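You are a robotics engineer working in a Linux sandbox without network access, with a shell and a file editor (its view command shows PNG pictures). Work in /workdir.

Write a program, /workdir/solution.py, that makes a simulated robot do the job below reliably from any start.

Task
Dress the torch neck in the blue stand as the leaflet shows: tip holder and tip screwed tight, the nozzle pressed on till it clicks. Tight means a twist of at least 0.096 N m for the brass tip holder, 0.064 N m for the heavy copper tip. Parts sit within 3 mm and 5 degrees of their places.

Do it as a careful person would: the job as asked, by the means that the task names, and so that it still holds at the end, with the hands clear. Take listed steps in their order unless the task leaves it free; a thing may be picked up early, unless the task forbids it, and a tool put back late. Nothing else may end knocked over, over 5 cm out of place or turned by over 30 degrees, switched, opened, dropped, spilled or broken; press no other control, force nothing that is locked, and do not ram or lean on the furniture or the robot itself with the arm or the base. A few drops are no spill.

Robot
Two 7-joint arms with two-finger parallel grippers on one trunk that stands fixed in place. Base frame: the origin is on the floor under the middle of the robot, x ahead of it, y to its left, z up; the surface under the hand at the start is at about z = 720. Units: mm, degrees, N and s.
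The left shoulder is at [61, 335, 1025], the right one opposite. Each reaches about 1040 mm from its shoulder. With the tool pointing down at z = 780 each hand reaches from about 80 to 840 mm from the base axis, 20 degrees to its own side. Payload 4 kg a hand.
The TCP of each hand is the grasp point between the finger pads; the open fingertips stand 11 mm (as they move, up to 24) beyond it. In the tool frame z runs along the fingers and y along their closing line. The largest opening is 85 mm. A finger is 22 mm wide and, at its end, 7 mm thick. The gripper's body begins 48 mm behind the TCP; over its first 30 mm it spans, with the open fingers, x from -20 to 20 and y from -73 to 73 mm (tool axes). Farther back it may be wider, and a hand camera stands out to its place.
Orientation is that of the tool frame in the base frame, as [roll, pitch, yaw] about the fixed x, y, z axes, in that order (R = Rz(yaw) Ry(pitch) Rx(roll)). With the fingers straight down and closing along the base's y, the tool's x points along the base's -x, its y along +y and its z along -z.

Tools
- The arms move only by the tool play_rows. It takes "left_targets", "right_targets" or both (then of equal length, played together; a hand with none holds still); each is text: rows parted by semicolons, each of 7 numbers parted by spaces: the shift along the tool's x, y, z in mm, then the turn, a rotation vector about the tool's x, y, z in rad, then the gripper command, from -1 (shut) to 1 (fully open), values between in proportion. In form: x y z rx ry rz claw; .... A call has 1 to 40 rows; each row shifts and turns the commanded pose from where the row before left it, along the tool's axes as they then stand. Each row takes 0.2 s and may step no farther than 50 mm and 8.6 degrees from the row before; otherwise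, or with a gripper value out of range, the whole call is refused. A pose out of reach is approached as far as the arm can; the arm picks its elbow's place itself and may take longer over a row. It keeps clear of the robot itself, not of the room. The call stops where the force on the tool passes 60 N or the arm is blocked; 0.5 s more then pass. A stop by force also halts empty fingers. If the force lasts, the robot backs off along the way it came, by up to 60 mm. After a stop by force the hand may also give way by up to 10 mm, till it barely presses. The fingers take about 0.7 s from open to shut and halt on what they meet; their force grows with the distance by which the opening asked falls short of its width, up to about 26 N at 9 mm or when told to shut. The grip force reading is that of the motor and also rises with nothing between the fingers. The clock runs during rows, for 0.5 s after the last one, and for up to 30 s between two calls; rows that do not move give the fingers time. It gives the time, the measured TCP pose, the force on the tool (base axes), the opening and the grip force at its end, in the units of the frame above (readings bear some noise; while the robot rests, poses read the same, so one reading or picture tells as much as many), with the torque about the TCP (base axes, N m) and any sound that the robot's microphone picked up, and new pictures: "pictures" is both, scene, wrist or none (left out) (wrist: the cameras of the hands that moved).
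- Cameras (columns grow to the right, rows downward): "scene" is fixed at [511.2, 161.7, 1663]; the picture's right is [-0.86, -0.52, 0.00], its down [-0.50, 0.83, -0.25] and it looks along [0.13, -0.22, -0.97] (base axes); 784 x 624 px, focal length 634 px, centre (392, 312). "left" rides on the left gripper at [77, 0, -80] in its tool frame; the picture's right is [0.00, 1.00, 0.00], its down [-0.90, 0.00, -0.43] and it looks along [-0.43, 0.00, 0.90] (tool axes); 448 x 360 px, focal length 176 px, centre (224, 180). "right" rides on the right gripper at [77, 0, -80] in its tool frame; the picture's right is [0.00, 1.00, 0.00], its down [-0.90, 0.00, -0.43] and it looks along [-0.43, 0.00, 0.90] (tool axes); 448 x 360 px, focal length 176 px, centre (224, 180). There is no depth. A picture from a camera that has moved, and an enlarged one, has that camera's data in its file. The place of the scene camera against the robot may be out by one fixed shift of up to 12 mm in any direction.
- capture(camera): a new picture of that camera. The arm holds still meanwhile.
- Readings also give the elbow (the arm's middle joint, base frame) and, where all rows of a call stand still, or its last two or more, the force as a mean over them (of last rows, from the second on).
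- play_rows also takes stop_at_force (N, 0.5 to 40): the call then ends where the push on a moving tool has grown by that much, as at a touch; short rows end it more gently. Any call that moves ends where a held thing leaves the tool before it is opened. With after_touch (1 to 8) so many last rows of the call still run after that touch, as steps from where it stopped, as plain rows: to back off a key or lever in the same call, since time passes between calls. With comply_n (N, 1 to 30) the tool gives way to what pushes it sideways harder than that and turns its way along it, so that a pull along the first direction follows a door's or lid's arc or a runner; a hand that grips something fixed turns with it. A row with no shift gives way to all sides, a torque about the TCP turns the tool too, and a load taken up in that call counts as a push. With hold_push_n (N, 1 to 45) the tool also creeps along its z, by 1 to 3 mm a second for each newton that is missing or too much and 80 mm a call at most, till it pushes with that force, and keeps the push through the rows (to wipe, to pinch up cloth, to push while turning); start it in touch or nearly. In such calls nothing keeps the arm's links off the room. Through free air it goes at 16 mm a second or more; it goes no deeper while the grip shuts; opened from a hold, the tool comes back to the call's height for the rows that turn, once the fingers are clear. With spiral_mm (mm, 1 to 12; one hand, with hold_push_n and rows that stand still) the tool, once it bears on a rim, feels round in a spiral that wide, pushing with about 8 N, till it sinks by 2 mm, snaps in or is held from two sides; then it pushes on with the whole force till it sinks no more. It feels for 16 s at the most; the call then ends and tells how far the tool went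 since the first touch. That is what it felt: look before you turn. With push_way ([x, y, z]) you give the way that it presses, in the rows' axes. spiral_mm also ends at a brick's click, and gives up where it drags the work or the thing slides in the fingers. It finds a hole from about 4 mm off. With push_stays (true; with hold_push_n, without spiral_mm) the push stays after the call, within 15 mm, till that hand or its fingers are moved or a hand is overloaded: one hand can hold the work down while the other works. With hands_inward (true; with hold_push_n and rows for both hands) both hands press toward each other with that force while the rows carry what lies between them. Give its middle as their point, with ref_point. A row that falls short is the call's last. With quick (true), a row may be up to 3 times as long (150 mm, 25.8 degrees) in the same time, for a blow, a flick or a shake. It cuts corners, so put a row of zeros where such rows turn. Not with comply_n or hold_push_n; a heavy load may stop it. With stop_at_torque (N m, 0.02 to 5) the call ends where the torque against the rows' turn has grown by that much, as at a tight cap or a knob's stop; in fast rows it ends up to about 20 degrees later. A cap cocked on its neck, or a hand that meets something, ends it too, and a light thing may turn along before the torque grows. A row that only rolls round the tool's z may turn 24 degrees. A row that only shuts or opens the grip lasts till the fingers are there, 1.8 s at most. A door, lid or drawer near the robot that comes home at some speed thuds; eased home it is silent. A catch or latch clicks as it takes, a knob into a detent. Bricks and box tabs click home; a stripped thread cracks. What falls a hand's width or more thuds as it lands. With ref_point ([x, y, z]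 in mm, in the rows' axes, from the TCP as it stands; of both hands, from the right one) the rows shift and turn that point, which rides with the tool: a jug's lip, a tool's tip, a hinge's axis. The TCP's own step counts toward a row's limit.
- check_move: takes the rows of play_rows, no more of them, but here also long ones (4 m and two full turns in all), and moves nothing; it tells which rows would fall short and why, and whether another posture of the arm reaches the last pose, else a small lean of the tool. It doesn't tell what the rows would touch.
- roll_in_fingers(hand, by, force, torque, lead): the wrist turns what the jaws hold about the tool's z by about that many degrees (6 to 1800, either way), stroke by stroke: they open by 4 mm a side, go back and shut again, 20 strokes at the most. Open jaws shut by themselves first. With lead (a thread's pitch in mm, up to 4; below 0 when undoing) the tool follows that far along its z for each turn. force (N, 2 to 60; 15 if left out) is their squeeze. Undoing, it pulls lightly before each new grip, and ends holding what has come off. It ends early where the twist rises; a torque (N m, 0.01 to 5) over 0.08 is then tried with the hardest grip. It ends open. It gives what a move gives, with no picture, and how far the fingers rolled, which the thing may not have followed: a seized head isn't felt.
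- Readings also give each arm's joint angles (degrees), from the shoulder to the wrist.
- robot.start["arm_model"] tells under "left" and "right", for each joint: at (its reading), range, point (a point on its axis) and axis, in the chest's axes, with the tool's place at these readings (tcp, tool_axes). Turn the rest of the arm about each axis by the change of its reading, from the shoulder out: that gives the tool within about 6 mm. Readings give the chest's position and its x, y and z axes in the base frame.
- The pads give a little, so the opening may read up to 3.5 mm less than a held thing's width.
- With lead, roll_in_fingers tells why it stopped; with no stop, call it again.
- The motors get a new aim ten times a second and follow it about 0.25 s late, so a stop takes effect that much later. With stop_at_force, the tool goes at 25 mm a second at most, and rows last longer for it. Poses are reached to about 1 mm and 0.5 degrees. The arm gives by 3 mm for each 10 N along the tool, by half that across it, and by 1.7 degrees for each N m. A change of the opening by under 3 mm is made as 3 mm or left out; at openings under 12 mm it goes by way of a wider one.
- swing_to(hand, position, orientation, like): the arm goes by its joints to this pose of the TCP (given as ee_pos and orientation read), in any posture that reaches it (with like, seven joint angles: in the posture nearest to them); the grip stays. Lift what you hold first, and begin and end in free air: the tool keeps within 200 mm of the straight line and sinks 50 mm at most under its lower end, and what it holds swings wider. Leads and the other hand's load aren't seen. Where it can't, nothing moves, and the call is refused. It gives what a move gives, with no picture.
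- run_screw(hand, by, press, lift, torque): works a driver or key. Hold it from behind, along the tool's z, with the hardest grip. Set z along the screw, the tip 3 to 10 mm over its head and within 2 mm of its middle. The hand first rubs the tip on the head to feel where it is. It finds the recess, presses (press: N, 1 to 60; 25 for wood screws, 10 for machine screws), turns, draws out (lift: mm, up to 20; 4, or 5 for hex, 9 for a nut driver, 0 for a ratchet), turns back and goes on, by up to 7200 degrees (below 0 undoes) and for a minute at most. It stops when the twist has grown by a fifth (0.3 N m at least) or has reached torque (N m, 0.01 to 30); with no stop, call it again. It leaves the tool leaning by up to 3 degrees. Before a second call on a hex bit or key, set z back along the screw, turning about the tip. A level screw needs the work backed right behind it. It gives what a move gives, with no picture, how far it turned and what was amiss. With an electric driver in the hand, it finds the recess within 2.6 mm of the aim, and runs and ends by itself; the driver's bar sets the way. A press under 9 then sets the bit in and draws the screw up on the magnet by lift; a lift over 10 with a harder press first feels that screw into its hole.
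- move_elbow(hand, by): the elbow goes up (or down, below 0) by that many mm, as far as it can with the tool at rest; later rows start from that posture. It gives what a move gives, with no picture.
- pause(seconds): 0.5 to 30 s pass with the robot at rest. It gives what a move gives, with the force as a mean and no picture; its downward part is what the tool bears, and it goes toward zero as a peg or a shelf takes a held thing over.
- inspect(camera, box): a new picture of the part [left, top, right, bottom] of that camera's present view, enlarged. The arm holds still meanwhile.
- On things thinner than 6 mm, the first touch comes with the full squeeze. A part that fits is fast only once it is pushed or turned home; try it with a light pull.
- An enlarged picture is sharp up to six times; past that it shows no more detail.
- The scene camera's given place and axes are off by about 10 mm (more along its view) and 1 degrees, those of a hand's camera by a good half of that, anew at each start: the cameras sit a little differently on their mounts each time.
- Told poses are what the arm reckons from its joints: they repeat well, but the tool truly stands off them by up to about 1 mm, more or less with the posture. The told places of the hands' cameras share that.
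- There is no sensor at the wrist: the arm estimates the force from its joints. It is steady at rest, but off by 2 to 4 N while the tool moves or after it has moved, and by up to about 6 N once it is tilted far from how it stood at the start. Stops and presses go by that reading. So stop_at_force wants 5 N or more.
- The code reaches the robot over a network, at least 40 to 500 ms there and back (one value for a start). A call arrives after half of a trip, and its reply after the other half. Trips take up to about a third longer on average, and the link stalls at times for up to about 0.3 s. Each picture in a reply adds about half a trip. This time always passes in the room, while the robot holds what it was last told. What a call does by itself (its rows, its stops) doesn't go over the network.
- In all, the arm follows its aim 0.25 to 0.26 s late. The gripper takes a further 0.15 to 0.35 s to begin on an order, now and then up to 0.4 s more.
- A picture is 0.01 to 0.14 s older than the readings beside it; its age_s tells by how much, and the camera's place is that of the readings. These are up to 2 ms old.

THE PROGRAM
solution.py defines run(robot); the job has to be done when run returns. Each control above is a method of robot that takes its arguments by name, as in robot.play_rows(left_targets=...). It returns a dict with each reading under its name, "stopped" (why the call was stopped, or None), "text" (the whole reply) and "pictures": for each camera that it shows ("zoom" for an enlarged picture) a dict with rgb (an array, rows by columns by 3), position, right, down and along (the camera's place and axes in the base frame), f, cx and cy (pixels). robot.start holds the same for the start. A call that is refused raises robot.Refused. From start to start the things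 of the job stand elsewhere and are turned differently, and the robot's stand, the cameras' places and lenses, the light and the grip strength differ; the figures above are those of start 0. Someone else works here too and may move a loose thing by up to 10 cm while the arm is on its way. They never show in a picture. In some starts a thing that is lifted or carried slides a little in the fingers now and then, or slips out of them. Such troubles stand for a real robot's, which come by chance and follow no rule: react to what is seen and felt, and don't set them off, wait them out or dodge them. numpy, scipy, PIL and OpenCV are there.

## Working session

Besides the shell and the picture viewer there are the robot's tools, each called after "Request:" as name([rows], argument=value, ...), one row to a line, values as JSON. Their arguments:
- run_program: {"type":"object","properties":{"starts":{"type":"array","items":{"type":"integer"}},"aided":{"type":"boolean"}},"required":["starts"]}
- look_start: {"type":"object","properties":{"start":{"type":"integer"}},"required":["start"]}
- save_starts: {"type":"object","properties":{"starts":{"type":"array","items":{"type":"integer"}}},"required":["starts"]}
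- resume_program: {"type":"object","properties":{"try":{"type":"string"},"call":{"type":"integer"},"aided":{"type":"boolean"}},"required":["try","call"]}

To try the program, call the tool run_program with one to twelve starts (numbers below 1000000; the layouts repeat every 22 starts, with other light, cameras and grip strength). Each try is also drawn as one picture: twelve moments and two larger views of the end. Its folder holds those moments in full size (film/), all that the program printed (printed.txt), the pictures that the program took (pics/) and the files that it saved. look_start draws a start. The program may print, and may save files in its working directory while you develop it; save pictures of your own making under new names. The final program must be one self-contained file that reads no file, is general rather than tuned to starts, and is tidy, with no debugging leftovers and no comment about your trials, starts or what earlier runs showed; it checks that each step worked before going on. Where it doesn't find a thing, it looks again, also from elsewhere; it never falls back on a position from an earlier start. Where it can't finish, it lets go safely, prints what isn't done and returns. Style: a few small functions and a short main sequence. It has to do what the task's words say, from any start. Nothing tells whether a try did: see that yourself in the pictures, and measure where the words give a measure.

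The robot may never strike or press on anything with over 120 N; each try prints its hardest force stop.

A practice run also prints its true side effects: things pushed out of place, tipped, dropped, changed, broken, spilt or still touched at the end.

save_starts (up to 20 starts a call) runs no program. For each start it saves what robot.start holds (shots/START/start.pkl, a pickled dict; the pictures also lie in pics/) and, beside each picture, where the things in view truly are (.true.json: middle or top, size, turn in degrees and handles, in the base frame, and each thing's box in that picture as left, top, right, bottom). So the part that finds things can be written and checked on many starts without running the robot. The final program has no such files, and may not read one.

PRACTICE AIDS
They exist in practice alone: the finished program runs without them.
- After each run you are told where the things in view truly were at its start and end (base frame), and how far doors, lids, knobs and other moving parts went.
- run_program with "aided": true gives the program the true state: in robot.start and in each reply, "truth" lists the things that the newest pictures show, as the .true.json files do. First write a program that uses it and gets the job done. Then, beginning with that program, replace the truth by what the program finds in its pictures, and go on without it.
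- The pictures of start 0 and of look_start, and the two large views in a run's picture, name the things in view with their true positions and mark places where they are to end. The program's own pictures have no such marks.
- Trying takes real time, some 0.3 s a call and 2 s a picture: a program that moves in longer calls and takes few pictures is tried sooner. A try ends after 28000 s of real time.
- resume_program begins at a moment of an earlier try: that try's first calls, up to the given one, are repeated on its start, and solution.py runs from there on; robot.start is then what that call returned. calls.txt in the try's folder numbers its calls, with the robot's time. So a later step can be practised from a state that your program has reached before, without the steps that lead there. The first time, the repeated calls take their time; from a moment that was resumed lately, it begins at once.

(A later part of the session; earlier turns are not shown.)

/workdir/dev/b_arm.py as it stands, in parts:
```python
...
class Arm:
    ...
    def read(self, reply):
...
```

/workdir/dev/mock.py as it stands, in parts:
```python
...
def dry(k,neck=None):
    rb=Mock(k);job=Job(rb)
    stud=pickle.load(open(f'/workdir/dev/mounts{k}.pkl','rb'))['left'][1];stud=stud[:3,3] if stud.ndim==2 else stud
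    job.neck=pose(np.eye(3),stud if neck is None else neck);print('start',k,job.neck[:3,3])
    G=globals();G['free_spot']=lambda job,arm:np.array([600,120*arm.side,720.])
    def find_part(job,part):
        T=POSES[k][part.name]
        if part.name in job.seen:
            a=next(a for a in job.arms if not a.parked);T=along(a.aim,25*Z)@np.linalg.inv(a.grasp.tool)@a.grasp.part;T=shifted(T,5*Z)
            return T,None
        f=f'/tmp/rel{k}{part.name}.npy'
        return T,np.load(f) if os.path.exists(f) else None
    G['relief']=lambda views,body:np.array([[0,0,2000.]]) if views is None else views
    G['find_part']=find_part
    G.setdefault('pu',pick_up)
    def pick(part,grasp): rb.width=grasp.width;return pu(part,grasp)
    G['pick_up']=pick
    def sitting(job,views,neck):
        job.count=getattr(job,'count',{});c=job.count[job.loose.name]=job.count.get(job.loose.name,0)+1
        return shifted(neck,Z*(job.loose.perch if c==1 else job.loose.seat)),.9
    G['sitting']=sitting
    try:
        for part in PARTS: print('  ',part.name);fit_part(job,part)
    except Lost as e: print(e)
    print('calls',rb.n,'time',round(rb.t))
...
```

```bash
cd /workdir; diff <(sed -n '/^def lower/,/^def set_on/p' dev/old31/h_do.py) <(sed -n '/^def lower/,/^def set_on/p' dev/h_do.py); for p in insulator spring holder diffuser tip nozzle; do echo $p; grep -h "lowered $p" runs/031_*/log.txt | sed 's/.*lowered [a-z]* //' | cut -c1-70 | head -14; done
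```

```text
4c4
<     goal = shifted(arm.aim, Z * (part.perch - 5 - heights[0]))
---
>     goal = shifted(arm.aim, Z * (part.perch - 6 - heights[0]))
8a9,11
>     if heights[-1] < part.perch - 4:
>         job.neck, job.stale = None, True
>         raise Trouble(f"the neck is not under the {part.name}")
insulator
[35.96 19.86  0.55] [0.21 0.21] [ 3.9 -0.8  1.5]
[36.69 -0.01] [-0.28  0.51] [-0.5  0.   1.1]
[36.87 20.26  1.36] [-0.05 -0.33] [-0.1  0.1  0.2]
[36.47 20.57 20.66] [ 0.29 -0.45] [-0.7  0.3  1.1]
[23.96 20.86 20.76] [-0.21 -0.75] [-0.7 -0.4  1.2]
[24.86  0.46] [ 0.19 -0.16] [-0.2 -0.3  1.3]
[36.21 12.71  2.72  0.71] [-0.16  0.07] [ 1.  -0.1  2.4]
[36.69 20.69 20.69] [ 0.41 -0.55] [-0.9 -0.7  4.2]
[24.49  0.39] [-0.28  0.09] [-2.  -1.5  1.9]
[37.5   0.89] [0.06 0.12] [-1.4 -0.1  0. ]
[36.84  0.13] [-0.47  0.16] [ 1.6 -0.4  0.3]
[36.86 19.85 19.85] [-0.23 -0.41] [1.  0.  0.9]
[37.32  0.64] [ 0.02 -0.29] [-0.6  1.7  1.2]
spring
[36.29 19.19 12.38] [ 0.22 -0.18] [ 0.4 -0.7  1.1]
[36.32 12.82] [ 0.3  -0.45] [-2.1 -0.9  0.6]
[36.55 12.25] [-0.14  0.4 ] [ 1.1 -0.3  0.3]
[37.23 12.13] [ 0.26 -0.34] [-0.4  0.4  0.2]
[37.38 12.88] [0.66 0.14] [0.7 0.9 1.9]
[36.78 32.57 12.03] [-0.32 -0.1 ] [-0.8 -2.7  4.5]
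[36.63 20.13 20.02] [ 0.27 -0.08] [-1.4 -1.5 -0.8]
[37.17 19.68 12.38] [0.01 0.12] [-1.4  0.5  2.8]
[37.26 12.65] [ 0.05 -0.14] [ 1.3 -1.3  1.8]
[36.47 19.37 11.97] [-0.    0.13] [0.8 1.  1.7]
[36.53 12.64] [-0.26 -0.2 ] [-0.5  1.3  0.4]
holder
[36.43 27.35] [-0.2   0.39] [-2.   0.4 -0.7]
[36.53 29.06] [-0.85  0.17] [-2.9 -0.8  1.4]
[37.15 28.69] [ 0.63 -0.31] [ 2.3 -0.5 -1.3]
[36.63 28.66] [-0.22 -0.26] [-1.6 -0.7  1.4]
[36.62 27.83] [ 0.57 -0.34] [ 3.3 -2.4 -1.3]
[36.22 27.23] [ 0.04 -0.25] [ 0.2 -3.5  4.6]
[37.15 27.77] [-0.03 -0.05] [-2.4 -2.   2.3]
[36.84 30.13] [ 0.31 -0.06] [1.5 0.8 3.9]
[36.04 27.93] [-0.26  0.27] [1.6 0.1 1. ]
[36.99 28.52] [ 0.67 -0.22] [-1.8  4.3  0.4]
diffuser
[57.7  35.09] [0.36 0.  ] [-1.1 -0.2  0.7]
[56.79 52.69 52.69] [0.26 0.12] [-2.3  0.3 -0.3]
[55.68 53.48 53.48] [0.2  1.38] [-1.   3.2 -0.3]
[56.59 35.59] [-0.31 -0.19] [ 0.7  2.4 -0.7]
[58.32 34.52] [-0.39  0.01] [0.2 0.4 2.1]
[58.53 35.03] [ 0.19 -0.09] [-0.2 -1.   0.7]
[58.1 50.5 33.5] [ 0.23 -0.12] [-1.9  2.   1.1]
[58.05 53.05 52.85] [-0.44 -0.3 ] [ 1.3 -0.3 -0.4]
[56.94 53.44 53.44] [0.67 0.6 ] [ 2.8 -0.4 -0.8]
[57.15 53.46 53.45] [ 0.61 -0.72] [ 2.3 -0.3  0. ]
[57.25 41.96 35.55] [-0.61 -0.13] [ 0.1 -2.9  0.5]
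[58.89 52.29 34.8 ] [-0.79 -0.1 ] [-0.7 -0.9  3.6]
[58.07 35.88] [-0.6  -0.15] [2.4 0.6 0.8]
[57.67 34.64] [0.02 0.42] [1.1 1.1 0.8]
tip
[58.18 49.34] [-0.66  0.06] [-1.4 -2.   0.8]
[58.14 49.44] [0.09 0.1 ] [-1.8  3.   0.1]
[58.32 49.59] [0.05 0.07] [-0.8 -0.2  1.6]
[58.48 49.61] [-0.18 -0.28] [-1.3  3.6  1.5]
[58.2  49.69] [-0.18  0.21] [1.1 2.  3.5]
[58.14 50.44] [0.7  0.15] [5.5 0.5 3.6]
[57.98 48.85] [ 0.11 -0.55] [-1.3 -3.3 -1.2]
[58.08 49.42] [ 0.9  -0.29] [4.3 1.1 1.5]
[58.23 49.86] [0.43 0.31] [3.7 0.1 2.4]
[58.28 49.34] [ 0.53 -0.21] [4.3 0.4 0.7]
nozzle
[87.91 18.8  15.91 12.98] [ 0.8  -0.31] [1.4 2.6 0.8]
[88.02 19.24 16.42 14.55] [0.23 0.25] [-0.8  1.2 -3.7]
[87.99 19.01 15.13 12.77] [0.1  0.09] [ 0.2 -0.3  3.9]
[87.64 19.1  12.97] [-0.14  0.07] [-1.5  3.   3.2]
[87.74 14.05] [0.68 0.35] [-1.   1.5  4.4]
[87.88 20.18 20.18] [ 0.33 -0.31] [6.8 0.6 0.9]
[87.81 51.37 51.31] [-1.23 -0.55] [ 3.5 -0.7  0.4]
[55.6  51.42 51.25] [-1.48 -1.09] [ 2.7 -1.   1.3]
[55.2  16.84 14.75] [0.74 0.27] [ 2.6 -0.8 -1.5]
[87.93 34.26 34.98] [ 0.9  -0.01] [-1.2  1.   1.1]
[88.78 19.3  19.17] [ 0.95 -0.2 ] [ 2.7 -0.1  1.3]
```

```bash
cd /workdir; python3 - <<'EOF'
import glob,re
P=dict(insulator=0,spring=12,holder=29,diffuser=35,tip=50,nozzle=13.4)
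d={k:[] for k in P}
for f in glob.glob('runs/0[23]*/log.txt'):
    for l in open(f):
        m=re.search(r'lowered (\w+) \[([^\]]*)\]',l)
        if m and m[1] in P: d[m[1]].append((round(float(m[2].split()[-1])-P[m[1]],1),f[5:-8]))
for k,v in d.items(): print(k,len(v),sorted(v)[:5])
EOF
sed -i "s/    G\['sitting'\]=sitting/    G['sitting']=sitting;G['lower']=lambda job,arm,part,held:(arm.move(shifted(arm.aim,Z*(part.perch-(arm.pose@held)[2,3]+job.neck[2,3]))),part.perch)[1]/" dev/mock.py; timeout 500 python3 dev/mock.py 2 11 2>&1 | tail -50
```

```text
insulator 33 [(-0.2, '029_start4'), (-0.1, '029_start3'), (0.0, '030_start8'), (-0.0, '031_start13'), (0.1, '031_start19')]
spring 31 [(-0.2, '029_start11'), (-0.2, '029_start3'), (-0.2, '030_start4'), (-0.1, '030_start0'), (-0.1, '030_start3')]
holder 30 [(-1.8, '031_start17'), (-1.6, '031_start12'), (-1.2, '029_start0'), (-1.2, '029_start4'), (-1.2, '030_start0')]
diffuser 37 [(-1.5, '031_start16'), (-1.2, '029_start5'), (-0.6, '029_start3'), (-0.5, '031_start14'), (-0.4, '031_start20')]
tip 42 [(-2.0, '029_start5'), (-1.8, '029_start7'), (-1.1, '031_start18'), (-0.9, '030_start3'), (-0.7, '030_start4')]
nozzle 29 [(-0.7, '030_start2'), (-0.6, '031_start14'), (-0.4, '031_start12'), (-0.4, '031_start15'), (-0.3, '029_start6')]
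start 2 [706.29  51.94 798.56]
   insulator
    grasp [('left', 1.03, True, 6, 6)]
   spring
    grasp [('left', 2.78, True, 20, 20)]
   holder
    grasp [('left', 1.38, True, 6, 90)]
   diffuser
    grasp [('right', 1.68, True, 20, 20)]
   tip
    grasp [('right', 0.43, True, 1, 90)]
   nozzle
    grasp [('right', 0.62, True, 0, 90)]
calls 392 time 797
start 11 [ 753.93 -140.03  797.31]
   insulator
    grasp [('left', 1.5, True, 30, 30)]
   spring
    grasp [('left', 1.81, True, 45, 45)]
   holder
    grasp [('left', 0.92, True, 6, 90)]
   diffuser
    grasp [('right', 0.87, True, 13, 12)]
   tip
    grasp [('right', 1.49, True, 8, 84)]
   nozzle
    grasp [('right', 30.78, False, 21, 96)]
Trying again with the nozzle: the fingers could not get at the nozzle
    grasp [('right', 0.37, True, 0, 84)]
calls 397 time 809
```

Request:
run_program(starts=[22,23,24,25,26,27,28,29,30,31], aided=false)

```text
start 22: the program ran to its end; ended at 1749 s after 955 calls; force stops 0; side effects: none; picture: runs/032_start22/film.png
truly, at the start (base frame, mm): blue torch neck stand middle [615.0, -71.0, 774.0], turned 36.0 degrees; red neck insulator middle [572.0, 68.0, 726.0], turned -129.0 degrees; steel nozzle spring middle [660.0, 49.0, 725.0], turned -152.0 degrees; white gas diffuser middle [590.0, -386.0, 728.0], turned 157.0 degrees; brass tip holder middle [650.0, 135.0, 740.0], turned -5.0 degrees; heavy copper tip middle [519.0, -343.0, 726.0], turned -24.0 degrees; conical nozzle middle [667.0, -236.0, 745.0], turned -145.0 degrees; small parts board middle [680.0, 155.0, 729.0], turned -86.0 degrees; small spares board middle [665.0, -284.0, 734.0], turned -83.0 degrees; folded blue t-shirt middle [677.0, 417.0, 749.0], turned -89.0 degrees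; folded blue t-shirt middle [682.0, 422.0, 729.0], turned -91.0 degrees; blue work t-shirt middle [682.0, -542.0, 768.0], its own corners (two of the hem, then the upper outer ends) [[674.0, -448.0, 728.0], [701.0, -553.0, 726.0], [553.0, -462.0, 736.0], [742.0, -473.0, 725.0]], the middle of its top edge [650.0, -653.0, 729.0], 12% lying open; grey laundry tray middle [660.0, -550.0, 750.0], turned 180.0 degrees
truly, at the end (base frame, mm): blue torch neck stand middle [615.0, -71.0, 774.0], turned 36.0 degrees; red neck insulator middle [639.0, -53.0, 804.0], turned 57.0 degrees; steel nozzle spring middle [639.0, -53.0, 815.0], turned -34.0 degrees; brass tip holder middle [639.0, -53.0, 835.0], turned 146.0 degrees; heavy copper tip middle [639.0, -53.0, 861.0], turned -131.0 degrees; conical nozzle middle [640.0, -53.0, 840.0], turned -139.0 degrees; folded blue t-shirt middle [677.0, 417.0, 749.0], turned -89.0 degrees; folded blue t-shirt middle [682.0, 422.0, 729.0], turned -91.0 degrees; blue work t-shirt middle [682.0, -542.0, 768.0], its own corners (two of the hem, then the upper outer ends) [[674.0, -448.0, 728.0], [701.0, -553.0, 726.0], [553.0, -462.0, 736.0], [742.0, -473.0, 725.0]], the middle of its top edge [650.0, -653.0, 729.0], 12% lying open; small spares board middle [665.0, -284.0, 734.0], turned -83.0 degrees; grey laundry tray middle [660.0, -550.0, 750.0], turned 180.0 degrees; small parts board middle [680.0, 155.0, 729.0], turned -86.0 degrees
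Trying again with the holder: the fingers missed the holder

start 23: the program ran to its end; ended at 1604 s after 831 calls; force stops 0; side effects: none; picture: runs/032_start23/film.png
truly, at the start (base frame, mm): blue torch neck stand middle [653.0, -103.0, 774.0], turned -126.0 degrees; red neck insulator middle [684.0, 152.0, 738.0], turned -39.0 degrees; steel nozzle spring middle [708.0, 87.0, 725.0], turned -33.0 degrees; white gas diffuser middle [583.0, -247.0, 728.0], turned 70.0 degrees; brass tip holder middle [824.0, 168.0, 728.0], turned 86.0 degrees; heavy copper tip middle [760.0, -337.0, 738.0], turned 165.0 degrees; conical nozzle middle [726.0, -375.0, 739.0], turned -35.0 degrees; small parts board middle [687.0, 168.0, 729.0], turned -89.0 degrees; folded blue t-shirt middle [727.0, 417.0, 749.0], turned -89.0 degrees; folded blue t-shirt middle [732.0, 422.0, 729.0], turned -91.0 degrees
truly, at the end (base frame, mm): blue torch neck stand middle [653.0, -103.0, 774.0], turned -126.0 degrees; red neck insulator middle [635.0, -128.0, 804.0], turned -23.0 degrees; steel nozzle spring middle [635.0, -128.0, 815.0], turned 48.0 degrees; white gas diffuser middle [635.0, -128.0, 841.0], turned 19.0 degrees; brass tip holder middle [635.0, -127.0, 835.0], turned 141.0 degrees; heavy copper tip middle [635.0, -127.0, 861.0], turned -141.0 degrees; conical nozzle middle [635.0, -128.0, 840.0], turned -180.0 degrees; folded blue t-shirt middle [727.0, 417.0, 749.0], turned -89.0 degrees; folded blue t-shirt middle [732.0, 422.0, 729.0], turned -91.0 degrees; blue work t-shirt middle [732.0, -542.0, 768.0], its own corners (two of the hem, then the upper outer ends) [[724.0, -448.0, 728.0], [751.0, -553.0, 726.0], [603.0, -462.0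, 736.0], [792.0, -473.0, 725.0]], the middle of its top edge [700.0, -653.0, 729.0], 12% lying open; small spares board middle [712.0, -299.0, 734.0], turned -92.0 degrees; grey laundry tray middle [710.0, -550.0, 750.0], turned 180.0 degrees; small parts board middle [687.0, 168.0, 729.0], turned -89.0 degrees

start 24: the program ran to its end; ended at 1520 s after 870 calls; force stops 0; side effects: none; picture: runs/032_start24/film.png
truly, at the start (base frame, mm): blue torch neck stand middle [720.0, 80.0, 774.0], turned -117.0 degrees; red neck insulator middle [724.0, 287.0, 738.0], turned 58.0 degrees; steel nozzle spring middle [599.0, 316.0, 737.0], turned -28.0 degrees; white gas diffuser middle [827.0, -74.0, 728.0], turned -9.0 degrees; brass tip holder middle [580.0, 261.0, 740.0], turned -154.0 degrees; heavy copper tip middle [581.0, -110.0, 726.0], turned 32.0 degrees; conical nozzle middle [611.0, -37.0, 733.0], turned 71.0 degrees; small parts board middle [661.0, 263.0, 729.0], turned -105.0 degrees; small spares board middle [705.0, -115.0, 734.0], turned -90.0 degrees; blue work t-shirt middle [732.0, -342.0, 768.0], its own corners (two of the hem, then the upper outer ends) [[724.0, -248.0, 728.0], [751.0, -353.0, 726.0], [603.0, -262.0, 736.0], [792.0, -273.0, 725.0]], the middle of its top edge [700.0, -453.0, 729.0], 12% lying open; grey laundry tray middle [710.0, -350.0, 750.0], turned 180.0 degrees; folded blue t-shirt middle [727.0, 617.0, 749.0], turned -89.0 degrees; folded blue t-shirt middle [732.0, 622.0, 729.0], turned -91.0 degrees
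truly, at the end (base frame, mm): blue torch neck stand middle [720.0, 80.0, 774.0], turned -117.0 degrees; red neck insulator middle [706.0, 53.0, 804.0], turned 101.0 degrees; steel nozzle spring middle [706.0, 53.0, 815.0], turned 143.0 degrees; white gas diffuser middle [706.0, 53.0, 841.0], turned 34.0 degrees; brass tip holder middle [706.0, 53.0, 835.0], turned 157.0 degrees; heavy copper tip middle [706.0, 53.0, 861.0], turned -150.0 degrees; conical nozzle middle [706.0, 53.0, 840.0], turned -163.0 degrees; blue work t-shirt middle [732.0, -342.0, 768.0], its own corners (two of the hem, then the upper outer ends) [[724.0, -248.0, 728.0], [751.0, -353.0, 726.0], [603.0, -262.0, 736.0], [792.0, -273.0, 725.0]], the middle of its top edge [700.0, -453.0, 729.0], 12% lying open; small parts board middle [661.0, 263.0, 729.0], turned -105.0 degrees; grey laundry tray middle [710.0, -350.0, 750.0], turned 180.0 degrees; folded blue t-shirt middle [727.0, 617.0, 749.0], turned -89.0 degrees; folded blue t-shirt middle [732.0, 622.0, 729.0], turned -91.0 degrees

start 25: the program ran to its end; ended at 1767 s after 989 calls; force stops 0; side effects: none; picture: runs/032_start25/film.png
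truly, at the start (base frame, mm): blue torch neck stand middle [603.0, 42.0, 774.0], turned -5.0 degrees; red neck insulator middle [521.0, 324.0, 726.0], turned -92.0 degrees; steel nozzle spring middle [736.0, 202.0, 725.0], turned 92.0 degrees; white gas diffuser middle [588.0, -72.0, 728.0], turned 38.0 degrees; brass tip holder middle [627.0, 283.0, 740.0], turned -19.0 degrees; heavy copper tip middle [788.0, -227.0, 726.0], turned -34.0 degrees; conical nozzle middle [648.0, -167.0, 745.0], turned -104.0 degrees; small parts board middle [712.0, 295.0, 729.0], turned -94.0 degrees; folded blue t-shirt middle [677.0, 567.0, 749.0], turned -89.0 degrees; folded blue t-shirt middle [682.0, 572.0, 729.0], turned -91.0 degrees; small spares board middle [675.0, -196.0, 734.0], turned -89.0 degrees
truly, at the end (base frame, mm): blue torch neck stand middle [602.0, 42.0, 774.0], turned -5.0 degrees; red neck insulator middle [632.0, 40.0, 804.0], turned -131.0 degrees; steel nozzle spring middle [632.0, 39.0, 815.0], turned 47.0 degrees; white gas diffuser middle [632.0, 39.0, 841.0], turned 54.0 degrees; brass tip holder middle [632.0, 39.0, 835.0], turned 123.0 degrees; heavy copper tip middle [632.0, 39.0, 861.0], turned 178.0 degrees; conical nozzle middle [632.0, 39.0, 840.0], turned -162.0 degrees; blue work t-shirt middle [682.0, -392.0, 768.0], its own corners (two of the hem, then the upper outer ends) [[674.0, -298.0, 728.0], [701.0, -403.0, 726.0], [553.0, -312.0, 736.0], [742.0, -323.0, 725.0]], the middle of its top edge [650.0, -503.0, 729.0], 12% lying open; grey laundry tray middle [660.0, -400.0, 750.0], turned 180.0 degrees; folded blue t-shirt middle [677.0, 567.0, 749.0], turned -89.0 degrees; folded blue t-shirt middle [682.0, 572.0, 729.0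], turned -91.0 degrees; small parts board middle [712.0, 295.0, 729.0], turned -94.0 degrees; small spares board middle [675.0, -196.0, 734.0], turned -89.0 degrees
Trying again with the insulator: the part slipped out of the fingers

start 26: the program ran to its end; ended at 1709 s after 952 calls; force stops 0; side effects: none; picture: runs/032_start26/film.png
truly, at the start (base frame, mm): blue torch neck stand middle [657.0, 13.0, 774.0], turned -129.0 degrees; red neck insulator middle [739.0, 318.0, 726.0], turned -58.0 degrees; steel nozzle spring middle [767.0, 142.0, 725.0], turned 60.0 degrees; white gas diffuser middle [585.0, -264.0, 729.0], turned 7.0 degrees; brass tip holder middle [783.0, 222.0, 728.0], turned -125.0 degrees; heavy copper tip middle [581.0, -166.0, 738.0], turned -80.0 degrees; conical nozzle middle [700.0, -289.0, 733.0], turned 142.0 degrees; small parts board middle [655.0, 235.0, 729.0], turned -90.0 degrees; small spares board middle [643.0, -182.0, 734.0], turned -81.0 degrees; blue work t-shirt middle [682.0, -442.0, 768.0], its own corners (two of the hem, then the upper outer ends) [[674.0, -348.0, 728.0], [701.0, -453.0, 726.0], [553.0, -362.0, 736.0], [742.0, -373.0, 725.0]], the middle of its top edge [650.0, -553.0, 729.0], 12% lying open; folded blue t-shirt middle [677.0, 517.0, 749.0], turned -89.0 degrees; grey laundry tray middle [660.0, -450.0, 750.0], turned 180.0 degrees
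truly, at the end (base frame, mm): blue torch neck stand middle [657.0, 13.0, 774.0], turned -129.0 degrees; red neck insulator middle [639.0, -10.0, 804.0], turned -74.0 degrees; steel nozzle spring middle [639.0, -11.0, 815.0], turned -44.0 degrees; white gas diffuser middle [639.0, -11.0, 841.0], turned -166.0 degrees; brass tip holder middle [639.0, -11.0, 835.0], turned 141.0 degrees; heavy copper tip middle [639.0, -11.0, 861.0], turned -137.0 degrees; conical nozzle middle [639.0, -10.0, 840.0], turned 127.0 degrees; blue work t-shirt middle [682.0, -442.0, 768.0], its own corners (two of the hem, then the upper outer ends) [[674.0, -348.0, 728.0], [701.0, -453.0, 726.0], [553.0, -362.0, 736.0], [742.0, -373.0, 725.0]], the middle of its top edge [650.0, -553.0, 729.0], 12% lying open; grey laundry tray middle [660.0, -450.0, 750.0], turned 180.0 degrees; folded blue t-shirt middle [677.0, 517.0, 749.0], turned -89.0 degrees; folded blue t-shirt middle [682.0, 522.0, 729.0], turned -91.0 degrees; small parts board middle [655.0, 235.0, 729.0], turned -90.0 degrees; small spares board middle [643.0, -182.0, 734.0], turned -81.0 degrees
Trying again with the holder: the fingers missed the holder

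start 27: the program ran to its end; ended at 1701 s after 942 calls; force stops 0; side effects: none; picture: runs/032_start27/film.png
truly, at the start (base frame, mm): blue torch neck stand middle [719.0, 120.0, 774.0], turned 50.0 degrees; red neck insulator middle [864.0, 449.0, 726.0], turned 35.0 degrees; steel nozzle spring middle [608.0, 247.0, 725.0], turned -86.0 degrees; white gas diffuser middle [814.0, -198.0, 728.0], turned 102.0 degrees; brass tip holder middle [567.0, 362.0, 728.0], turned -121.0 degrees; heavy copper tip middle [657.0, -25.0, 726.0], turned 167.0 degrees; conical nozzle middle [698.0, -182.0, 745.0], turned 76.0 degrees; small spares board middle [686.0, -139.0, 734.0], turned -96.0 degrees
truly, at the end (base frame, mm): blue torch neck stand middle [718.0, 120.0, 774.0], turned 50.0 degrees; red neck insulator middle [738.0, 143.0, 804.0], turned 18.0 degrees; steel nozzle spring middle [737.0, 143.0, 815.0], turned 15.0 degrees; white gas diffuser middle [737.0, 143.0, 841.0], turned -174.0 degrees; brass tip holder middle [738.0, 143.0, 835.0], turned 165.0 degrees; heavy copper tip middle [738.0, 143.0, 861.0], turned -146.0 degrees; conical nozzle middle [737.0, 144.0, 841.0], turned -144.0 degrees; blue work t-shirt middle [732.0, -342.0, 768.0], its own corners (two of the hem, then the upper outer ends) [[724.0, -248.0, 728.0], [751.0, -353.0, 726.0], [603.0, -262.0, 736.0], [792.0, -273.0, 725.0]], the middle of its top edge [700.0, -453.0, 729.0], 12% lying open; grey laundry tray middle [710.0, -350.0, 750.0], turned 180.0 degrees; small parts board middle [728.0, 367.0, 729.0], turned -95.0 degrees; folded blue t-shirt middle [727.0, 617.0, 749.0], turned -89.0 degrees; folded blue t-shirt middle [732.0, 622.0,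 729.0], turned -91.0 degrees; small spares board middle [686.0, -139.0, 734.0], turned -96.0 degrees

start 28: the program ran to its end; ended at 1820 s after 990 calls; force stops 0; side effects: none; picture: runs/032_start28/film.png
truly, at the start (base frame, mm): blue torch neck stand middle [664.0, 77.0, 774.0], turned -145.0 degrees; red neck insulator middle [713.0, 254.0, 726.0], turned -55.0 degrees; steel nozzle spring middle [626.0, 241.0, 725.0], turned -177.0 degrees; white gas diffuser middle [682.0, -38.0, 740.0], turned 15.0 degrees; brass tip holder middle [512.0, 299.0, 728.0], turned 99.0 degrees; heavy copper tip middle [796.0, -68.0, 726.0], turned -88.0 degrees; conical nozzle middle [689.0, -174.0, 734.0], turned -87.0 degrees; small parts board middle [699.0, 341.0, 729.0], turned -102.0 degrees; small spares board middle [622.0, -83.0, 734.0], turned -89.0 degrees; folded blue t-shirt middle [677.0, 617.0, 749.0], turned -89.0 degrees; folded blue t-shirt middle [682.0, 622.0, 729.0], turned -91.0 degrees
truly, at the end (base frame, mm): blue torch neck stand middle [664.0, 78.0, 774.0], turned -145.0 degrees; red neck insulator middle [639.0, 61.0, 804.0], turned 174.0 degrees; steel nozzle spring middle [639.0, 60.0, 815.0], turned 159.0 degrees; white gas diffuser middle [639.0, 60.0, 841.0], turned -54.0 degrees; brass tip holder middle [639.0, 60.0, 835.0], turned 120.0 degrees; heavy copper tip middle [639.0, 60.0, 861.0], turned 71.0 degrees; conical nozzle middle [639.0, 60.0, 840.0], turned -34.0 degrees; blue work t-shirt middle [682.0, -342.0, 768.0], its own corners (two of the hem, then the upper outer ends) [[674.0, -248.0, 728.0], [701.0, -353.0, 726.0], [553.0, -262.0, 736.0], [742.0, -273.0, 725.0]], the middle of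 its top edge [650.0, -453.0, 729.0], 12% lying open; grey laundry tray middle [660.0, -350.0, 750.0], turned 180.0 degrees; small parts board middle [699.0, 341.0, 729.0], turned -102.0 degrees; folded blue t-shirt middle [677.0, 617.0, 749.0], turned -89.0 degrees; folded blue t-shirt middle [682.0, 622.0, 729.0], turned -91.0 degrees; small spares board middle [622.0, -83.0, 734.0], turned -89.0 degrees
Trying again with the tip: the part slipped out of the fingers
Trying again with the tip: the fingers met something beside the tip

start 29: the program ran to its end; ended at 1749 s after 986 calls; force stops 0; side effects: none; picture: runs/032_start29/film.png
truly, at the start (base frame, mm): blue torch neck stand middle [696.0, -72.0, 774.0], turned 81.0 degrees; red neck insulator middle [678.0, 104.0, 726.0], turned -113.0 degrees; steel nozzle spring middle [640.0, 262.0, 725.0], turned 1.0 degrees; white gas diffuser middle [732.0, -190.0, 728.0], turned 34.0 degrees; brass tip holder middle [725.0, 159.0, 728.0], turned -178.0 degrees; heavy copper tip middle [719.0, -339.0, 738.0], turned 88.0 degrees; conical nozzle middle [519.0, -231.0, 733.0], turned 160.0 degrees; small spares board middle [701.0, -296.0, 734.0], turned -89.0 degrees; blue work t-shirt middle [682.0, -492.0, 768.0], its own corners (two of the hem, then the upper outer ends) [[674.0, -398.0, 728.0], [701.0, -503.0, 726.0], [553.0, -412.0, 736.0], [742.0, -423.0, 725.0]], the middle of its top edge [650.0, -603.0, 729.0], 12% lying open; small parts board middle [615.0, 188.0, 729.0], turned -90.0 degrees; grey laundry tray middle [660.0, -500.0, 750.0], turned 180.0 degrees
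truly, at the end (base frame, mm): blue torch neck stand middle [696.0, -72.0, 774.0], turned 81.0 degrees; red neck insulator middle [701.0, -43.0, 804.0], turned -74.0 degrees; steel nozzle spring middle [700.0, -43.0, 815.0], turned 60.0 degrees; white gas diffuser middle [700.0, -42.0, 841.0], turned -156.0 degrees; brass tip holder middle [701.0, -43.0, 835.0], turned -151.0 degrees; heavy copper tip middle [701.0, -43.0, 861.0], turned -168.0 degrees; conical nozzle middle [701.0, -43.0, 840.0], turned -156.0 degrees; blue work t-shirt middle [682.0, -492.0, 768.0], its own corners (two of the hem, then the upper outer ends) [[674.0, -398.0, 728.0], [701.0, -503.0, 726.0], [553.0, -412.0, 736.0], [742.0, -423.0, 725.0]], the middle of its top edge [650.0, -603.0, 729.0], 12% lying open; folded blue t-shirt middle [677.0, 467.0, 749.0], turned -89.0 degrees; grey laundry tray middle [660.0, -500.0, 750.0], turned 180.0 degrees; folded blue t-shirt middle [682.0, 472.0, 729.0], turned -91.0 degrees; small spares board middle [701.0, -296.0, 734.0], turned -89.0 degrees; small parts board middle [615.0, 188.0, 729.0], turned -90.0 degrees

start 30: the program ran to its end; ended at 2054 s after 1384 calls; force stops 0; side effects: none; picture: runs/032_start30/film.png
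truly, at the start (base frame, mm): blue torch neck stand middle [734.0, 58.0, 774.0], turned -98.0 degrees; red neck insulator middle [568.0, 216.0, 738.0], turned -65.0 degrees; steel nozzle spring middle [517.0, 212.0, 731.0], turned 49.0 degrees; white gas diffuser middle [631.0, -282.0, 728.0], turned -180.0 degrees; brass tip holder middle [582.0, 288.0, 740.0], turned -161.0 degrees; heavy copper tip middle [727.0, -133.0, 726.0], turned -162.0 degrees; conical nozzle middle [640.0, -132.0, 739.0], turned 140.0 degrees; small parts board middle [590.0, 254.0, 729.0], turned -103.0 degrees; small spares board middle [655.0, -215.0, 734.0], turned -90.0 degrees; folded blue t-shirt middle [677.0, 517.0, 749.0], turned -89.0 degrees; folded blue t-shirt middle [682.0, 522.0, 729.0], turned -91.0 degrees; blue work t-shirt middle [682.0, -442.0, 768.0], its own corners (two of the hem, then the upper outer ends) [[674.0, -348.0, 728.0], [701.0, -453.0, 726.0], [553.0, -362.0, 736.0], [742.0, -373.0, 725.0]], the middle of its top edge [650.0, -553.0, 729.0], 12% lying open; grey laundry tray middle [660.0, -450.0, 750.0], turned 180.0 degrees
truly, at the end (base frame, mm): blue torch neck stand middle [734.0, 58.0, 774.0], turned -99.0 degrees; red neck insulator middle [730.0, 29.0, 804.0], turned -99.0 degrees; steel nozzle spring middle [729.0, 29.0, 815.0], turned 138.0 degrees; brass tip holder middle [730.0, 29.0, 835.0], turned 150.0 degrees; heavy copper tip middle [730.0, 29.0, 861.0], turned 122.0 degrees; conical nozzle middle [730.0, 28.0, 841.0], turned -135.0 degrees; blue work t-shirt middle [682.0, -442.0, 768.0], its own corners (two of the hem, then the upper outer ends) [[674.0, -348.0, 728.0], [701.0, -453.0, 726.0], [553.0, -362.0, 736.0],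 [742.0, -373.0, 725.0]], the middle of its top edge [650.0, -553.0, 729.0], 12% lying open; grey laundry tray middle [660.0, -450.0, 750.0], turned 180.0 degrees; small parts board middle [590.0, 254.0, 729.0], turned -103.0 degrees; folded blue t-shirt middle [677.0, 517.0, 749.0], turned -89.0 degrees; folded blue t-shirt middle [682.0, 522.0, 729.0], turned -91.0 degrees; small spares board middle [655.0, -215.0, 734.0], turned -90.0 degrees
Trying again with the insulator: the insulator is stuck 20 mm too high
Trying again with the insulator: the part slipped out of the fingers
Trying again with the insulator: it found no way there; nothing moved
Trying again with the insulator: the part slipped out of the fingers
Trying again with the tip: the fingers missed the tip

start 31: the program ran to its end; ended at 1595 s after 903 calls; force stops 0; side effects: none; picture: runs/032_start31/film.png
truly, at the start (base frame, mm): blue torch neck stand middle [639.0, -32.0, 774.0], turned 66.0 degrees; red neck insulator middle [547.0, 232.0, 726.0], turned -72.0 degrees; steel nozzle spring middle [634.0, 150.0, 725.0], turned 18.0 degrees; white gas diffuser middle [800.0, -122.0, 728.0], turned -103.0 degrees; brass tip holder middle [711.0, 290.0, 734.0], turned 97.0 degrees; heavy copper tip middle [606.0, -230.0, 738.0], turned 60.0 degrees; conical nozzle middle [699.0, -266.0, 745.0], turned 48.0 degrees; small parts board middle [699.0, 231.0, 729.0], turned -89.0 degrees; blue work t-shirt middle [682.0, -442.0, 768.0], its own corners (two of the hem, then the upper outer ends) [[674.0, -348.0, 728.0], [701.0, -453.0, 726.0], [553.0, -362.0, 736.0], [742.0, -373.0, 725.0]], the middle of its top edge [650.0, -553.0, 729.0], 12% lying open; grey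 laundry tray middle [660.0, -450.0, 750.0], turned 180.0 degrees; folded blue t-shirt middle [677.0, 517.0, 749.0], turned -89.0 degrees; folded blue t-shirt middle [682.0, 522.0, 729.0], turned -91.0 degrees
truly, at the end (base frame, mm): blue torch neck stand middle [639.0, -32.0, 774.0], turned 66.0 degrees; red neck insulator middle [651.0, -5.0, 804.0], turned 160.0 degrees; steel nozzle spring middle [651.0, -5.0, 815.0], turned -48.0 degrees; white gas diffuser middle [652.0, -5.0, 841.0], turned -89.0 degrees; brass tip holder middle [651.0, -5.0, 835.0], turned 150.0 degrees; heavy copper tip middle [651.0, -5.0, 861.0], turned -140.0 degrees; conical nozzle middle [652.0, -5.0, 841.0], turned -136.0 degrees; blue work t-shirt middle [682.0, -442.0, 768.0], its own corners (two of the hem, then the upper outer ends) [[674.0, -348.0, 728.0], [701.0, -453.0, 726.0], [553.0, -362.0, 736.0], [742.0, -373.0, 725.0]], the middle of its top edge [650.0, -553.0, 729.0], 12% lying open; grey laundry tray middle [660.0, -450.0, 750.0], turned 180.0 degrees; folded blue t-shirt middle [677.0, 517.0, 749.0], turned -89.0 degrees; folded blue t-shirt middle [682.0, 522.0, 729.0], turned -91.0 degrees; small parts board middle [699.0, 231.0, 729.0], turned -89.0 degrees; small spares board middle [699.0, -218.0, 734.0], turned -102.0 degrees
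Trying again with the spring: the fingers missed the spring
```

```bash
cd /workdir; for s in 22 25 28 29 30; do echo == $s; grep -h -E "sits (tip|diffuser)|run tip|nipped" runs/032_start$s/log.txt | cut -c1-400; done
```

```text
== 22
[582 1023s] nipped True 0.17/17.9/2/3 0.27/18.5/3/3 0.24/18.5/3/2
[659 1150s] sits diffuser [ 0.01 -0.03 35.01] 0.73 0.85 None
[737 1275s] sits tip [ 0.31 -0.   49.49] 0.35 0.75 None
[817 1471s] run tip right 0 90 0.00/12.0/1/1 0.00/12.0/2/1 -0.01/12.0/1/0 -0.02/12.0/1/2 -0.08/12.0/2/1 0.11/12.0/1/4 -0.04/12.0/1/5 -0.19/11.6/2/2 0.08/12.0/3/2 0.13/12.0/3/1 0.05/12.0/1/2
[836 1516s] nipped True 0.10/12.0/2/2 0.03/12.0/0/3 0.11/12.0/1/2
[845 1530s] sits tip [ 0.58  0.62 43.97] 1.47 0.67 None
== 25
[565 948s] nipped True 0.17/19.6/2/2 0.08/19.2/0/0 0.03/18.9/2/3 -0.10/18.5/3/1 -0.20/17.5/1/2 0.17/16.8/2/1 0.50/17.5/1/1 0.43/17.5/2/2
[642 1065s] sits diffuser [ 0.09  0.2  35.52] 0.94 0.8 None
[777 1298s] sits tip [ 0.08 -0.08 49.22] 0.91 0.76 None
[847 1478s] run tip left 0 90 0.01/11.9/3/3 0.02/11.9/3/2 0.04/11.9/1/0 0.03/11.9/0/1 0.07/11.9/3/2 -0.03/11.9/2/2 0.01/11.9/2/2 0.10/11.5/1/3 0.13/11.9/1/2 0.09/11.9/1/2 0.10/11.9/3/2
[868 1524s] nipped True 0.12/11.9/0/3 0.08/11.9/2/2 0.03/11.9/3/3
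[876 1537s] sits tip [ 0.44 -0.03 44.08] 1.14 0.64 None
== 28
[530 922s] nipped True 0.10/19.6/2/3 0.04/19.6/2/3 -0.04/19.2/2/3 -0.01/18.8/2/3 -0.02/18.4/3/2 -0.12/17.6/2/3 0.19/16.8/2/2 0.40/17.6/5/3 0.36/17.6/2/3
[610 1053s] sits diffuser [ 0.25  0.   34.92] 0.97 0.79 None
[776 1327s] sits tip [ 0.22 -0.04 49.66] 0.68 0.79 None
[849 1528s] run tip left 0 90 0.03/12.0/1/3 -0.01/12.0/2/4 -0.05/12.0/0/4 0.02/12.0/2/4 -0.04/12.0/2/3 0.10/12.0/4/4 0.05/12.0/3/3 0.06/11.6/3/5 0.00/12.0/3/0 -0.06/12.0/4/4 0.12/12.0/3/3 0.00/12.0/3/2
[867 1572s] nipped True 0.01/12.0/3/3 -0.02/12.0/1/3 0.14/12.0/5/4
[875 1585s] sits tip [-0.43  0.12 45.04] 0.94 0.68 None
== 29
[556 963s] nipped True 0.38/18.5/1/3 0.53/18.5/2/2
[642 1100s] sits diffuser [ 0.23  0.08 34.84] 0.82 0.82 None
[719 1221s] sits tip [ 0.18 -0.11 49.  ] 0.95 0.76 None
[826 1442s] run tip right 10 60 -0.04/12.1/3/4 -0.24/11.7/2/2 -0.04/12.1/2/4 -0.01/12.1/1/3 0.01/11.7/2/4 0.01/12.1/2/3 0.00/12.1/2/2 -0.04/12.1/2/4 0.33/12.1/2/2 -0.01/12.1/2/4 0.10/12.1/2/1 0.15/11.7/3/3 0.07/12.1/2/2 0.00/12.1/2/3 0.04/12.1/1/2 0.13/12.1/3/4
[864 1516s] nipped True 0.03/12.1/1/2 -0.05/12.1/2/2 -0.09/12.1/2/1 0.03/12.1/1/2 0.09/12.1/1/2 0.01/12.1/1/0
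[873 1529s] sits tip [ 0.03  0.49 45.69] 0.95 0.7 None
== 30
[797 1138s] nipped True 0.17/17.2/2/1 0.28/17.6/2/0 0.35/17.6/1/1
[876 1255s] sits diffuser [ 0.12  0.11 35.1 ] 0.6 0.87 None
[1118 1569s] sits tip [ 0.19 -0.24 49.52] 0.74 0.72 None
[1237 1794s] run tip left 18 60 0.01/12.0/2/3 0.07/11.6/1/5 0.06/12.0/1/4 0.01/12.0/2/3 0.04/11.6/1/4 -0.09/12.0/0/4 -0.01/12.0/1/5 0.10/11.6/1/2 0.01/12.0/1/2 0.00/12.0/2/3 0.03/12.0/1/1 0.03/11.6/2/3 0.00/12.0/1/2 0.03/12.0/1/1 0.00/12.0/2/1 -0.03/12.0/2/2 0.02/12.0/1/1
[1256 1829s] nipped True 0.13/12.0/3/2 0.05/12.0/2/3 0.10/12.0/1/3
[1265 1841s] sits tip [ 1.04  0.21 44.33] 1.31 0.68 None
```

```bash
cd /workdir; grep -E "pressed|HEARD|STOPPED" runs/032_*/log.txt | sed 's/runs.032_//; s/.log.txt//' | cut -c1-330
```

```text
start22:[943 1725s] HEARD heard: snap {}
start22:[943 1725s] pressed right 18 True 5.8/0/2 3.5/0/2 1.5/0/2 1.2/3/2 1.1/4/2 -3.5/1/1 -4.4/3/1 -4.8/4/1 -5.4/6/1 -5.8/8/2 -6.2/10/2 -7.0/12/2 -7.3/14/3 -13.4/9/1 -15.6/8/1 -17.2/9/2
start23:[820 1583s] HEARD heard: snap {}
start23:[820 1583s] pressed right 18 True 5.9/0/2 3.8/1/2 1.5/2/1 1.2/3/1 1.1/6/1 0.7/8/0 0.4/11/1 0.3/12/0 -0.0/15/1 -5.8/10/1 -7.1/10/1 -9.6/11/1 -11.0/11/1
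start24:[859 1500s] HEARD heard: snap {}
start24:[859 1500s] pressed left 18 True 6.2/0/1 4.1/-0/1 1.9/0/2 0.5/-0/1 0.3/2/1 -0.0/4/1 -0.5/6/1 -0.9/7/1 -1.4/10/1 -1.8/12/1 -2.1/12/1 -8.6/8/1 -9.8/9/1 -12.3/10/0
start25:[164 282s] HEARD heard: thud {}
start25:[164 282s] STOPPED swing_to stopped (left hand): the held thing left the tool; the commanded pose is now the measured one
start25:[979 1747s] HEARD heard: snap {}
start25:[979 1747s] pressed left 18 True 6.3/2/2 4.1/1/3 2.1/1/1 -0.0/2/0 -0.0/4/1 -0.0/6/1 -0.4/8/2 -1.0/11/3 -1.4/13/4 -1.9/14/5 -5.3/13/2 -8.1/10/2 -10.1/8/1 -12.2/11/4
start26:[940 1686s] HEARD heard: snap {}
start26:[940 1686s] pressed right 18 True 5.8/0/1 4.4/1/1 1.8/1/1 1.3/2/1 1.2/5/0 -3.6/2/1 -3.8/4/0 -4.4/6/0 -5.0/8/1 -5.5/9/1 -5.8/11/1 -6.3/13/1 -6.6/14/1 -13.3/10/1 -15.1/10/1 -16.6/10/1
start27:[931 1680s] HEARD heard: snap {}
start27:[931 1680s] pressed left 18 True 6.1/1/2 3.6/1/3 1.7/1/3 0.1/2/3 -0.0/4/3 -0.2/6/3 -0.7/7/3 -1.3/10/2 -1.5/11/2 -1.8/13/2 -2.4/14/2 -8.3/9/2 -10.1/10/2 -11.7/9/1
start28:[655 1127s] STOPPED play_rows stopped in row 6 (right hand): the held thing left the tool; the commanded pose is now the measured one
start28:[980 1799s] HEARD heard: snap {}
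start28:[980 1799s] pressed left 18 True 6.2/0/1 3.7/0/2 1.9/0/1 -0.1/0/1 -0.1/3/1 -0.1/5/0 -0.6/6/1 -0.9/8/2 -1.4/10/2 -1.9/12/3 -6.8/9/2 -9.7/9/2 -10.7/8/2 -12.2/10/2
start29:[974 1727s] HEARD heard: snap {}
start29:[974 1727s] pressed right 18 True 6.3/-0/3 4.3/0/2 2.0/0/3 0.8/1/3 0.7/3/3 0.5/5/3 -0.0/7/2 -0.3/8/2 -0.9/10/2 -1.5/11/3 -1.8/13/4 -7.9/9/2 -9.5/10/2 -11.9/10/2
start30:[229 335s] HEARD heard: thud {}
start30:[229 335s] STOPPED swing_to stopped (left hand): the held thing left the tool; the commanded pose is now the measured one
start30:[1372 2034s] HEARD heard: snap {}
start30:[1372 2034s] pressed left 18 True 5.4/-0/1 3.3/0/1 1.4/1/1 1.2/3/1 -0.3/5/1 -1.1/6/2 -1.4/7/2 -1.7/8/2 -1.9/9/2 -2.6/11/2 -3.0/13/1 -3.4/14/1 -10.8/8/0 -12.7/9/1
start31:[891 1573s] HEARD heard: snap {}
start31:[891 1573s] pressed right 18 True 6.0/1/2 4.0/1/2 2.6/-1/3 0.8/1/2 0.6/3/2 -0.6/4/2 -4.7/3/1 -5.5/4/2 -6.3/5/1 -6.7/8/1 -7.3/9/1 -7.4/11/1 -7.6/13/2 -8.2/14/2 -12.0/10/1 -17.5/8/2
```

```bash
cd /workdir; ls runs/032_start29 | grep -v '^k0' | head -20; grep -h -E "run tip|nipped.*@" runs/030_*/log.txt | cut -c1-620 | head -12; grep -rl "1440" runs/*/printed.txt runs/*/log.txt runs/*/*.json 2>/dev/null | head
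```

```text
calls.txt
film
film.png
log.txt
pics
printed.txt
solution.py
state0181.pkl
state0303.pkl
state0564.pkl
state0642.pkl
state0873.pkl
state0982.pkl
trace.txt
[815 1346s] run tip right 0 90 -0.03/12.0/3/3@52.0 0.02/12.0/1/2@-128.0 -0.01/12.0/1/2@53.0 0.02/12.0/2/2@-126.0 0.00/12.0/2/3@55.0 0.03/12.0/1/4@-124.0 0.00/12.0/2/1@56.0 0.02/12.0/2/2@-123.0 0.07/11.5/2/3@-143.0 0.02/11.5/2/4@-143.0
[849 1417s] nipped True -0.01/11.5/1/3@-143.0 0.03/11.5/2/3@-143.0 0.06/11.5/1/3@-143.0 0.12/11.5/2/4@-143.0 0.00/11.5/2/6@-143.0
[688 1331s] run tip right 0 90 -0.16/11.5/1/1@7.0 0.00/11.5/0/2@-173.0 -0.10/11.5/1/3@6.0 -0.08/11.5/2/2@-174.0 0.09/11.5/1/3@6.0 0.03/11.5/2/2@-175.0 0.01/11.5/1/2@5.0 0.14/11.5/3/5@-175.0 0.22/12.0/2/2@173.0 0.17/12.0/2/2@173.0
[726 1412s] nipped True 0.33/12.0/1/1@173.0 0.10/12.0/2/1@173.0 0.20/12.0/2/1@173.0 0.15/12.0/2/2@173.0 0.14/12.0/2/0@173.0
[892 1348s] run tip right 18 60 0.05/12.2/1/5@68.0 -0.03/12.2/1/1@-52.0 0.02/12.2/0/2@-172.0 0.02/12.2/1/4@68.0 0.16/12.2/2/3@-52.0 0.06/12.2/1/3@-173.0 0.07/12.2/1/4@67.0 0.02/12.2/1/5@-53.0 -0.03/12.2/1/4@-172.0 0.00/12.2/2/3@68.0 0.06/12.2/3/3@-52.0 0.10/11.8/1/2@-170.0 -0.09/12.2/0/2@-171.0 0.05/12.2/1/2@-171.0 0.04/12.2/0/1@-171.0 0.15/12.2/0/1@-171.0 0.12/12.2/1/1@-171.0
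[928 1407s] nipped False 0.06/12.2/1/2@-171.0 -0.06/12.2/1/1@-171.0 -0.04/12.2/1/2@-171.0 -0.01/12.2/1/1@-171.0 0.16/12.2/1/1@-172.0
[1012 1533s] run tip right 18 60 0.12/12.2/0/0@-172.0 0.04/12.2/1/0@-172.0 0.20/12.2/2/0@-172.0 0.09/12.2/2/2@-172.0 0.13/12.2/2/2@-172.0 0.10/12.2/1/1@-172.0 0.05/12.2/1/1@-172.0 0.06/12.2/2/1@-172.0
[1047 1590s] nipped True 0.07/12.2/0/0@-172.0 0.07/12.2/1/2@-172.0 0.08/12.2/2/2@-172.0 0.11/12.2/2/2@-172.0 0.07/12.2/1/2@-172.0
[773 1337s] run tip left 10 60 -0.04/12.0/0/2@98.0 0.02/12.0/1/2@-23.0 -0.03/12.0/1/2@-143.0 0.06/12.0/1/3@98.0 0.10/12.0/1/3@-23.0 0.07/12.0/2/3@-143.0 0.03/12.0/2/3@98.0 0.02/12.0/2/3@-23.0 0.05/12.0/2/2@-143.0 0.20/12.0/2/4@97.0 -0.11/12.0/2/4@-23.0 0.21/12.0/2/3@-135.0 -0.03/12.0/1/3@-142.0 0.05/12.0/1/2@-142.0 0.09/12.0/1/2@-142.0 0.02/12.0/2/1@-142.0 0.12/12.0/1/3@-142.0 0.04/12.0/1/3@-142.0 0.03/12.0/3/2@-142.0 0.03/12.0/2/4@-142.0
[810 1400s] nipped True 0.06/12.0/2/3@-142.0 0.05/12.0/2/2@-142.0 0.24/12.0/1/2@-142.0 0.05/12.0/0/2@-142.0 0.08/12.0/1/2@-142.0
[851 1363s] run tip left 0 90 0.08/12.1/1/3@0.0 -0.11/12.1/2/1@-179.0 0.05/12.1/2/4@3.0 -0.01/12.1/0/3@-177.0 0.05/12.1/2/6@3.0 0.01/12.1/2/2@-177.0 0.05/12.1/1/4@3.0 0.12/12.1/1/4@-170.0 0.07/12.1/1/3@-180.0 0.04/12.1/2/1@180.0 0.03/12.1/3/1@180.0
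[884 1430s] nipped False 0.03/12.1/2/3@180.0 0.05/12.1/3/2@180.0 0.02/12.1/1/0@180.0 0.04/12.1/2/4@180.0 0.01/12.1/2/3@180.0
runs/026_start10/log.txt
runs/029_start2/log.txt
runs/031_start20/log.txt
runs/032_start23/log.txt
```

```bash
cd /workdir; python3 - <<'EOF'
import glob,re,numpy as np
for f in sorted(glob.glob('runs/03[12]*/log.txt')):
    L=open(f).read().split('\n')
    for i,l in enumerate(L):
        m=re.search(r'run tip (\w+) (\d+) (\d+) (.*)',l)
        if m:
            half=int(m[3]);s=[float(x.split('/')[0]) for x in m[4].split()]
            n=1440//(2*half)
            q=[float(x.split('/')[0]) for x in re.search(r'nipped \w+ (.*)',L[i+1])[1].split()]
            ff=[]
            print(f[5:-8],m[1][0],m[2],half,'free %.3f±%.3f'%(np.mean(s[:n-1]),np.std(s[:n-1])),'slow %.3f (%d)'%(np.mean(s[n:]),len(s[n:])),'fast %.3f (%d)'%(np.mean(q),len(q)),'all %.3f'%np.mean(s[n:]+q), 'w',m[4].split()[-1].split('/')[1])
EOF
sed -n 1,5p runs/032_start29/calls.txt | cut -c1-200
```

```text
031_start12 r 10 60 free 0.025±0.091 slow 0.122 (4) fast 0.190 (3) all 0.151 w 12.0
031_start13 r 0 90 free -0.031±0.045 slow -0.058 (4) fast 0.133 (3) all 0.024 w 11.9
031_start14 l 18 60 free 0.029±0.058 slow 0.100 (6) fast 0.043 (3) all 0.081 w 12.0
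031_start15 r 0 90 free 0.021±0.064 slow 0.093 (3) fast 0.073 (3) all 0.083 w 11.6
031_start16 r 0 90 free 0.007±0.040 slow 0.092 (4) fast 0.050 (3) all 0.074 w 12.1
031_start17 r 0 90 free 0.007±0.040 slow -0.003 (3) fast 0.037 (3) all 0.017 w 12.0
031_start18 r 0 90 free -0.011±0.030 slow 0.100 (2) fast 0.033 (3) all 0.060 w 12.2
031_start19 r 0 90 free -0.020±0.089 slow 0.112 (4) fast 0.067 (3) all 0.093 w 12.1
031_start20 r 0 90 free 0.041±0.032 slow 0.140 (3) fast 0.053 (3) all 0.097 w 12.0
031_start21 r 0 90 free -0.001±0.053 slow 0.050 (3) fast 0.087 (3) all 0.068 w 11.5
032_start22 r 0 90 free -0.006±0.054 slow 0.087 (3) fast 0.080 (3) all 0.083 w 12.0
032_start23 r 0 90 free -0.059±0.119 slow 0.067 (3) fast 0.070 (3) all 0.068 w 12.0
032_start24 l 10 60 free -0.011±0.030 slow 0.018 (5) fast 0.018 (6) all 0.018 w 12.0
032_start25 l 0 90 free 0.021±0.028 slow 0.107 (3) fast 0.077 (3) all 0.092 w 11.9
032_start26 r 0 90 free -0.080±0.122 slow 0.103 (3) fast 0.055 (6) all 0.071 w 11.6
032_start27 l 10 60 free 0.024±0.080 slow 0.056 (5) fast 0.036 (12) all 0.042 w 12.1
032_start28 l 0 90 free 0.014±0.049 slow 0.015 (4) fast 0.043 (3) all 0.027 w 12.0
032_start29 r 10 60 free 0.006±0.128 slow 0.060 (4) fast 0.003 (6) all 0.026 w 12.1
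032_start30 l 18 60 free 0.021±0.047 slow 0.004 (5) fast 0.093 (3) all 0.038 w 12.0
032_start31 r 0 90 free -0.024±0.062 slow 0.073 (3) fast 0.117 (3) all 0.095 w 11.5
1 4.4 s swing_to
2 9.1 s swing_to
3 13.2 s swing_to
4 17.5 s swing_to
5 20.0 s swing_to
```

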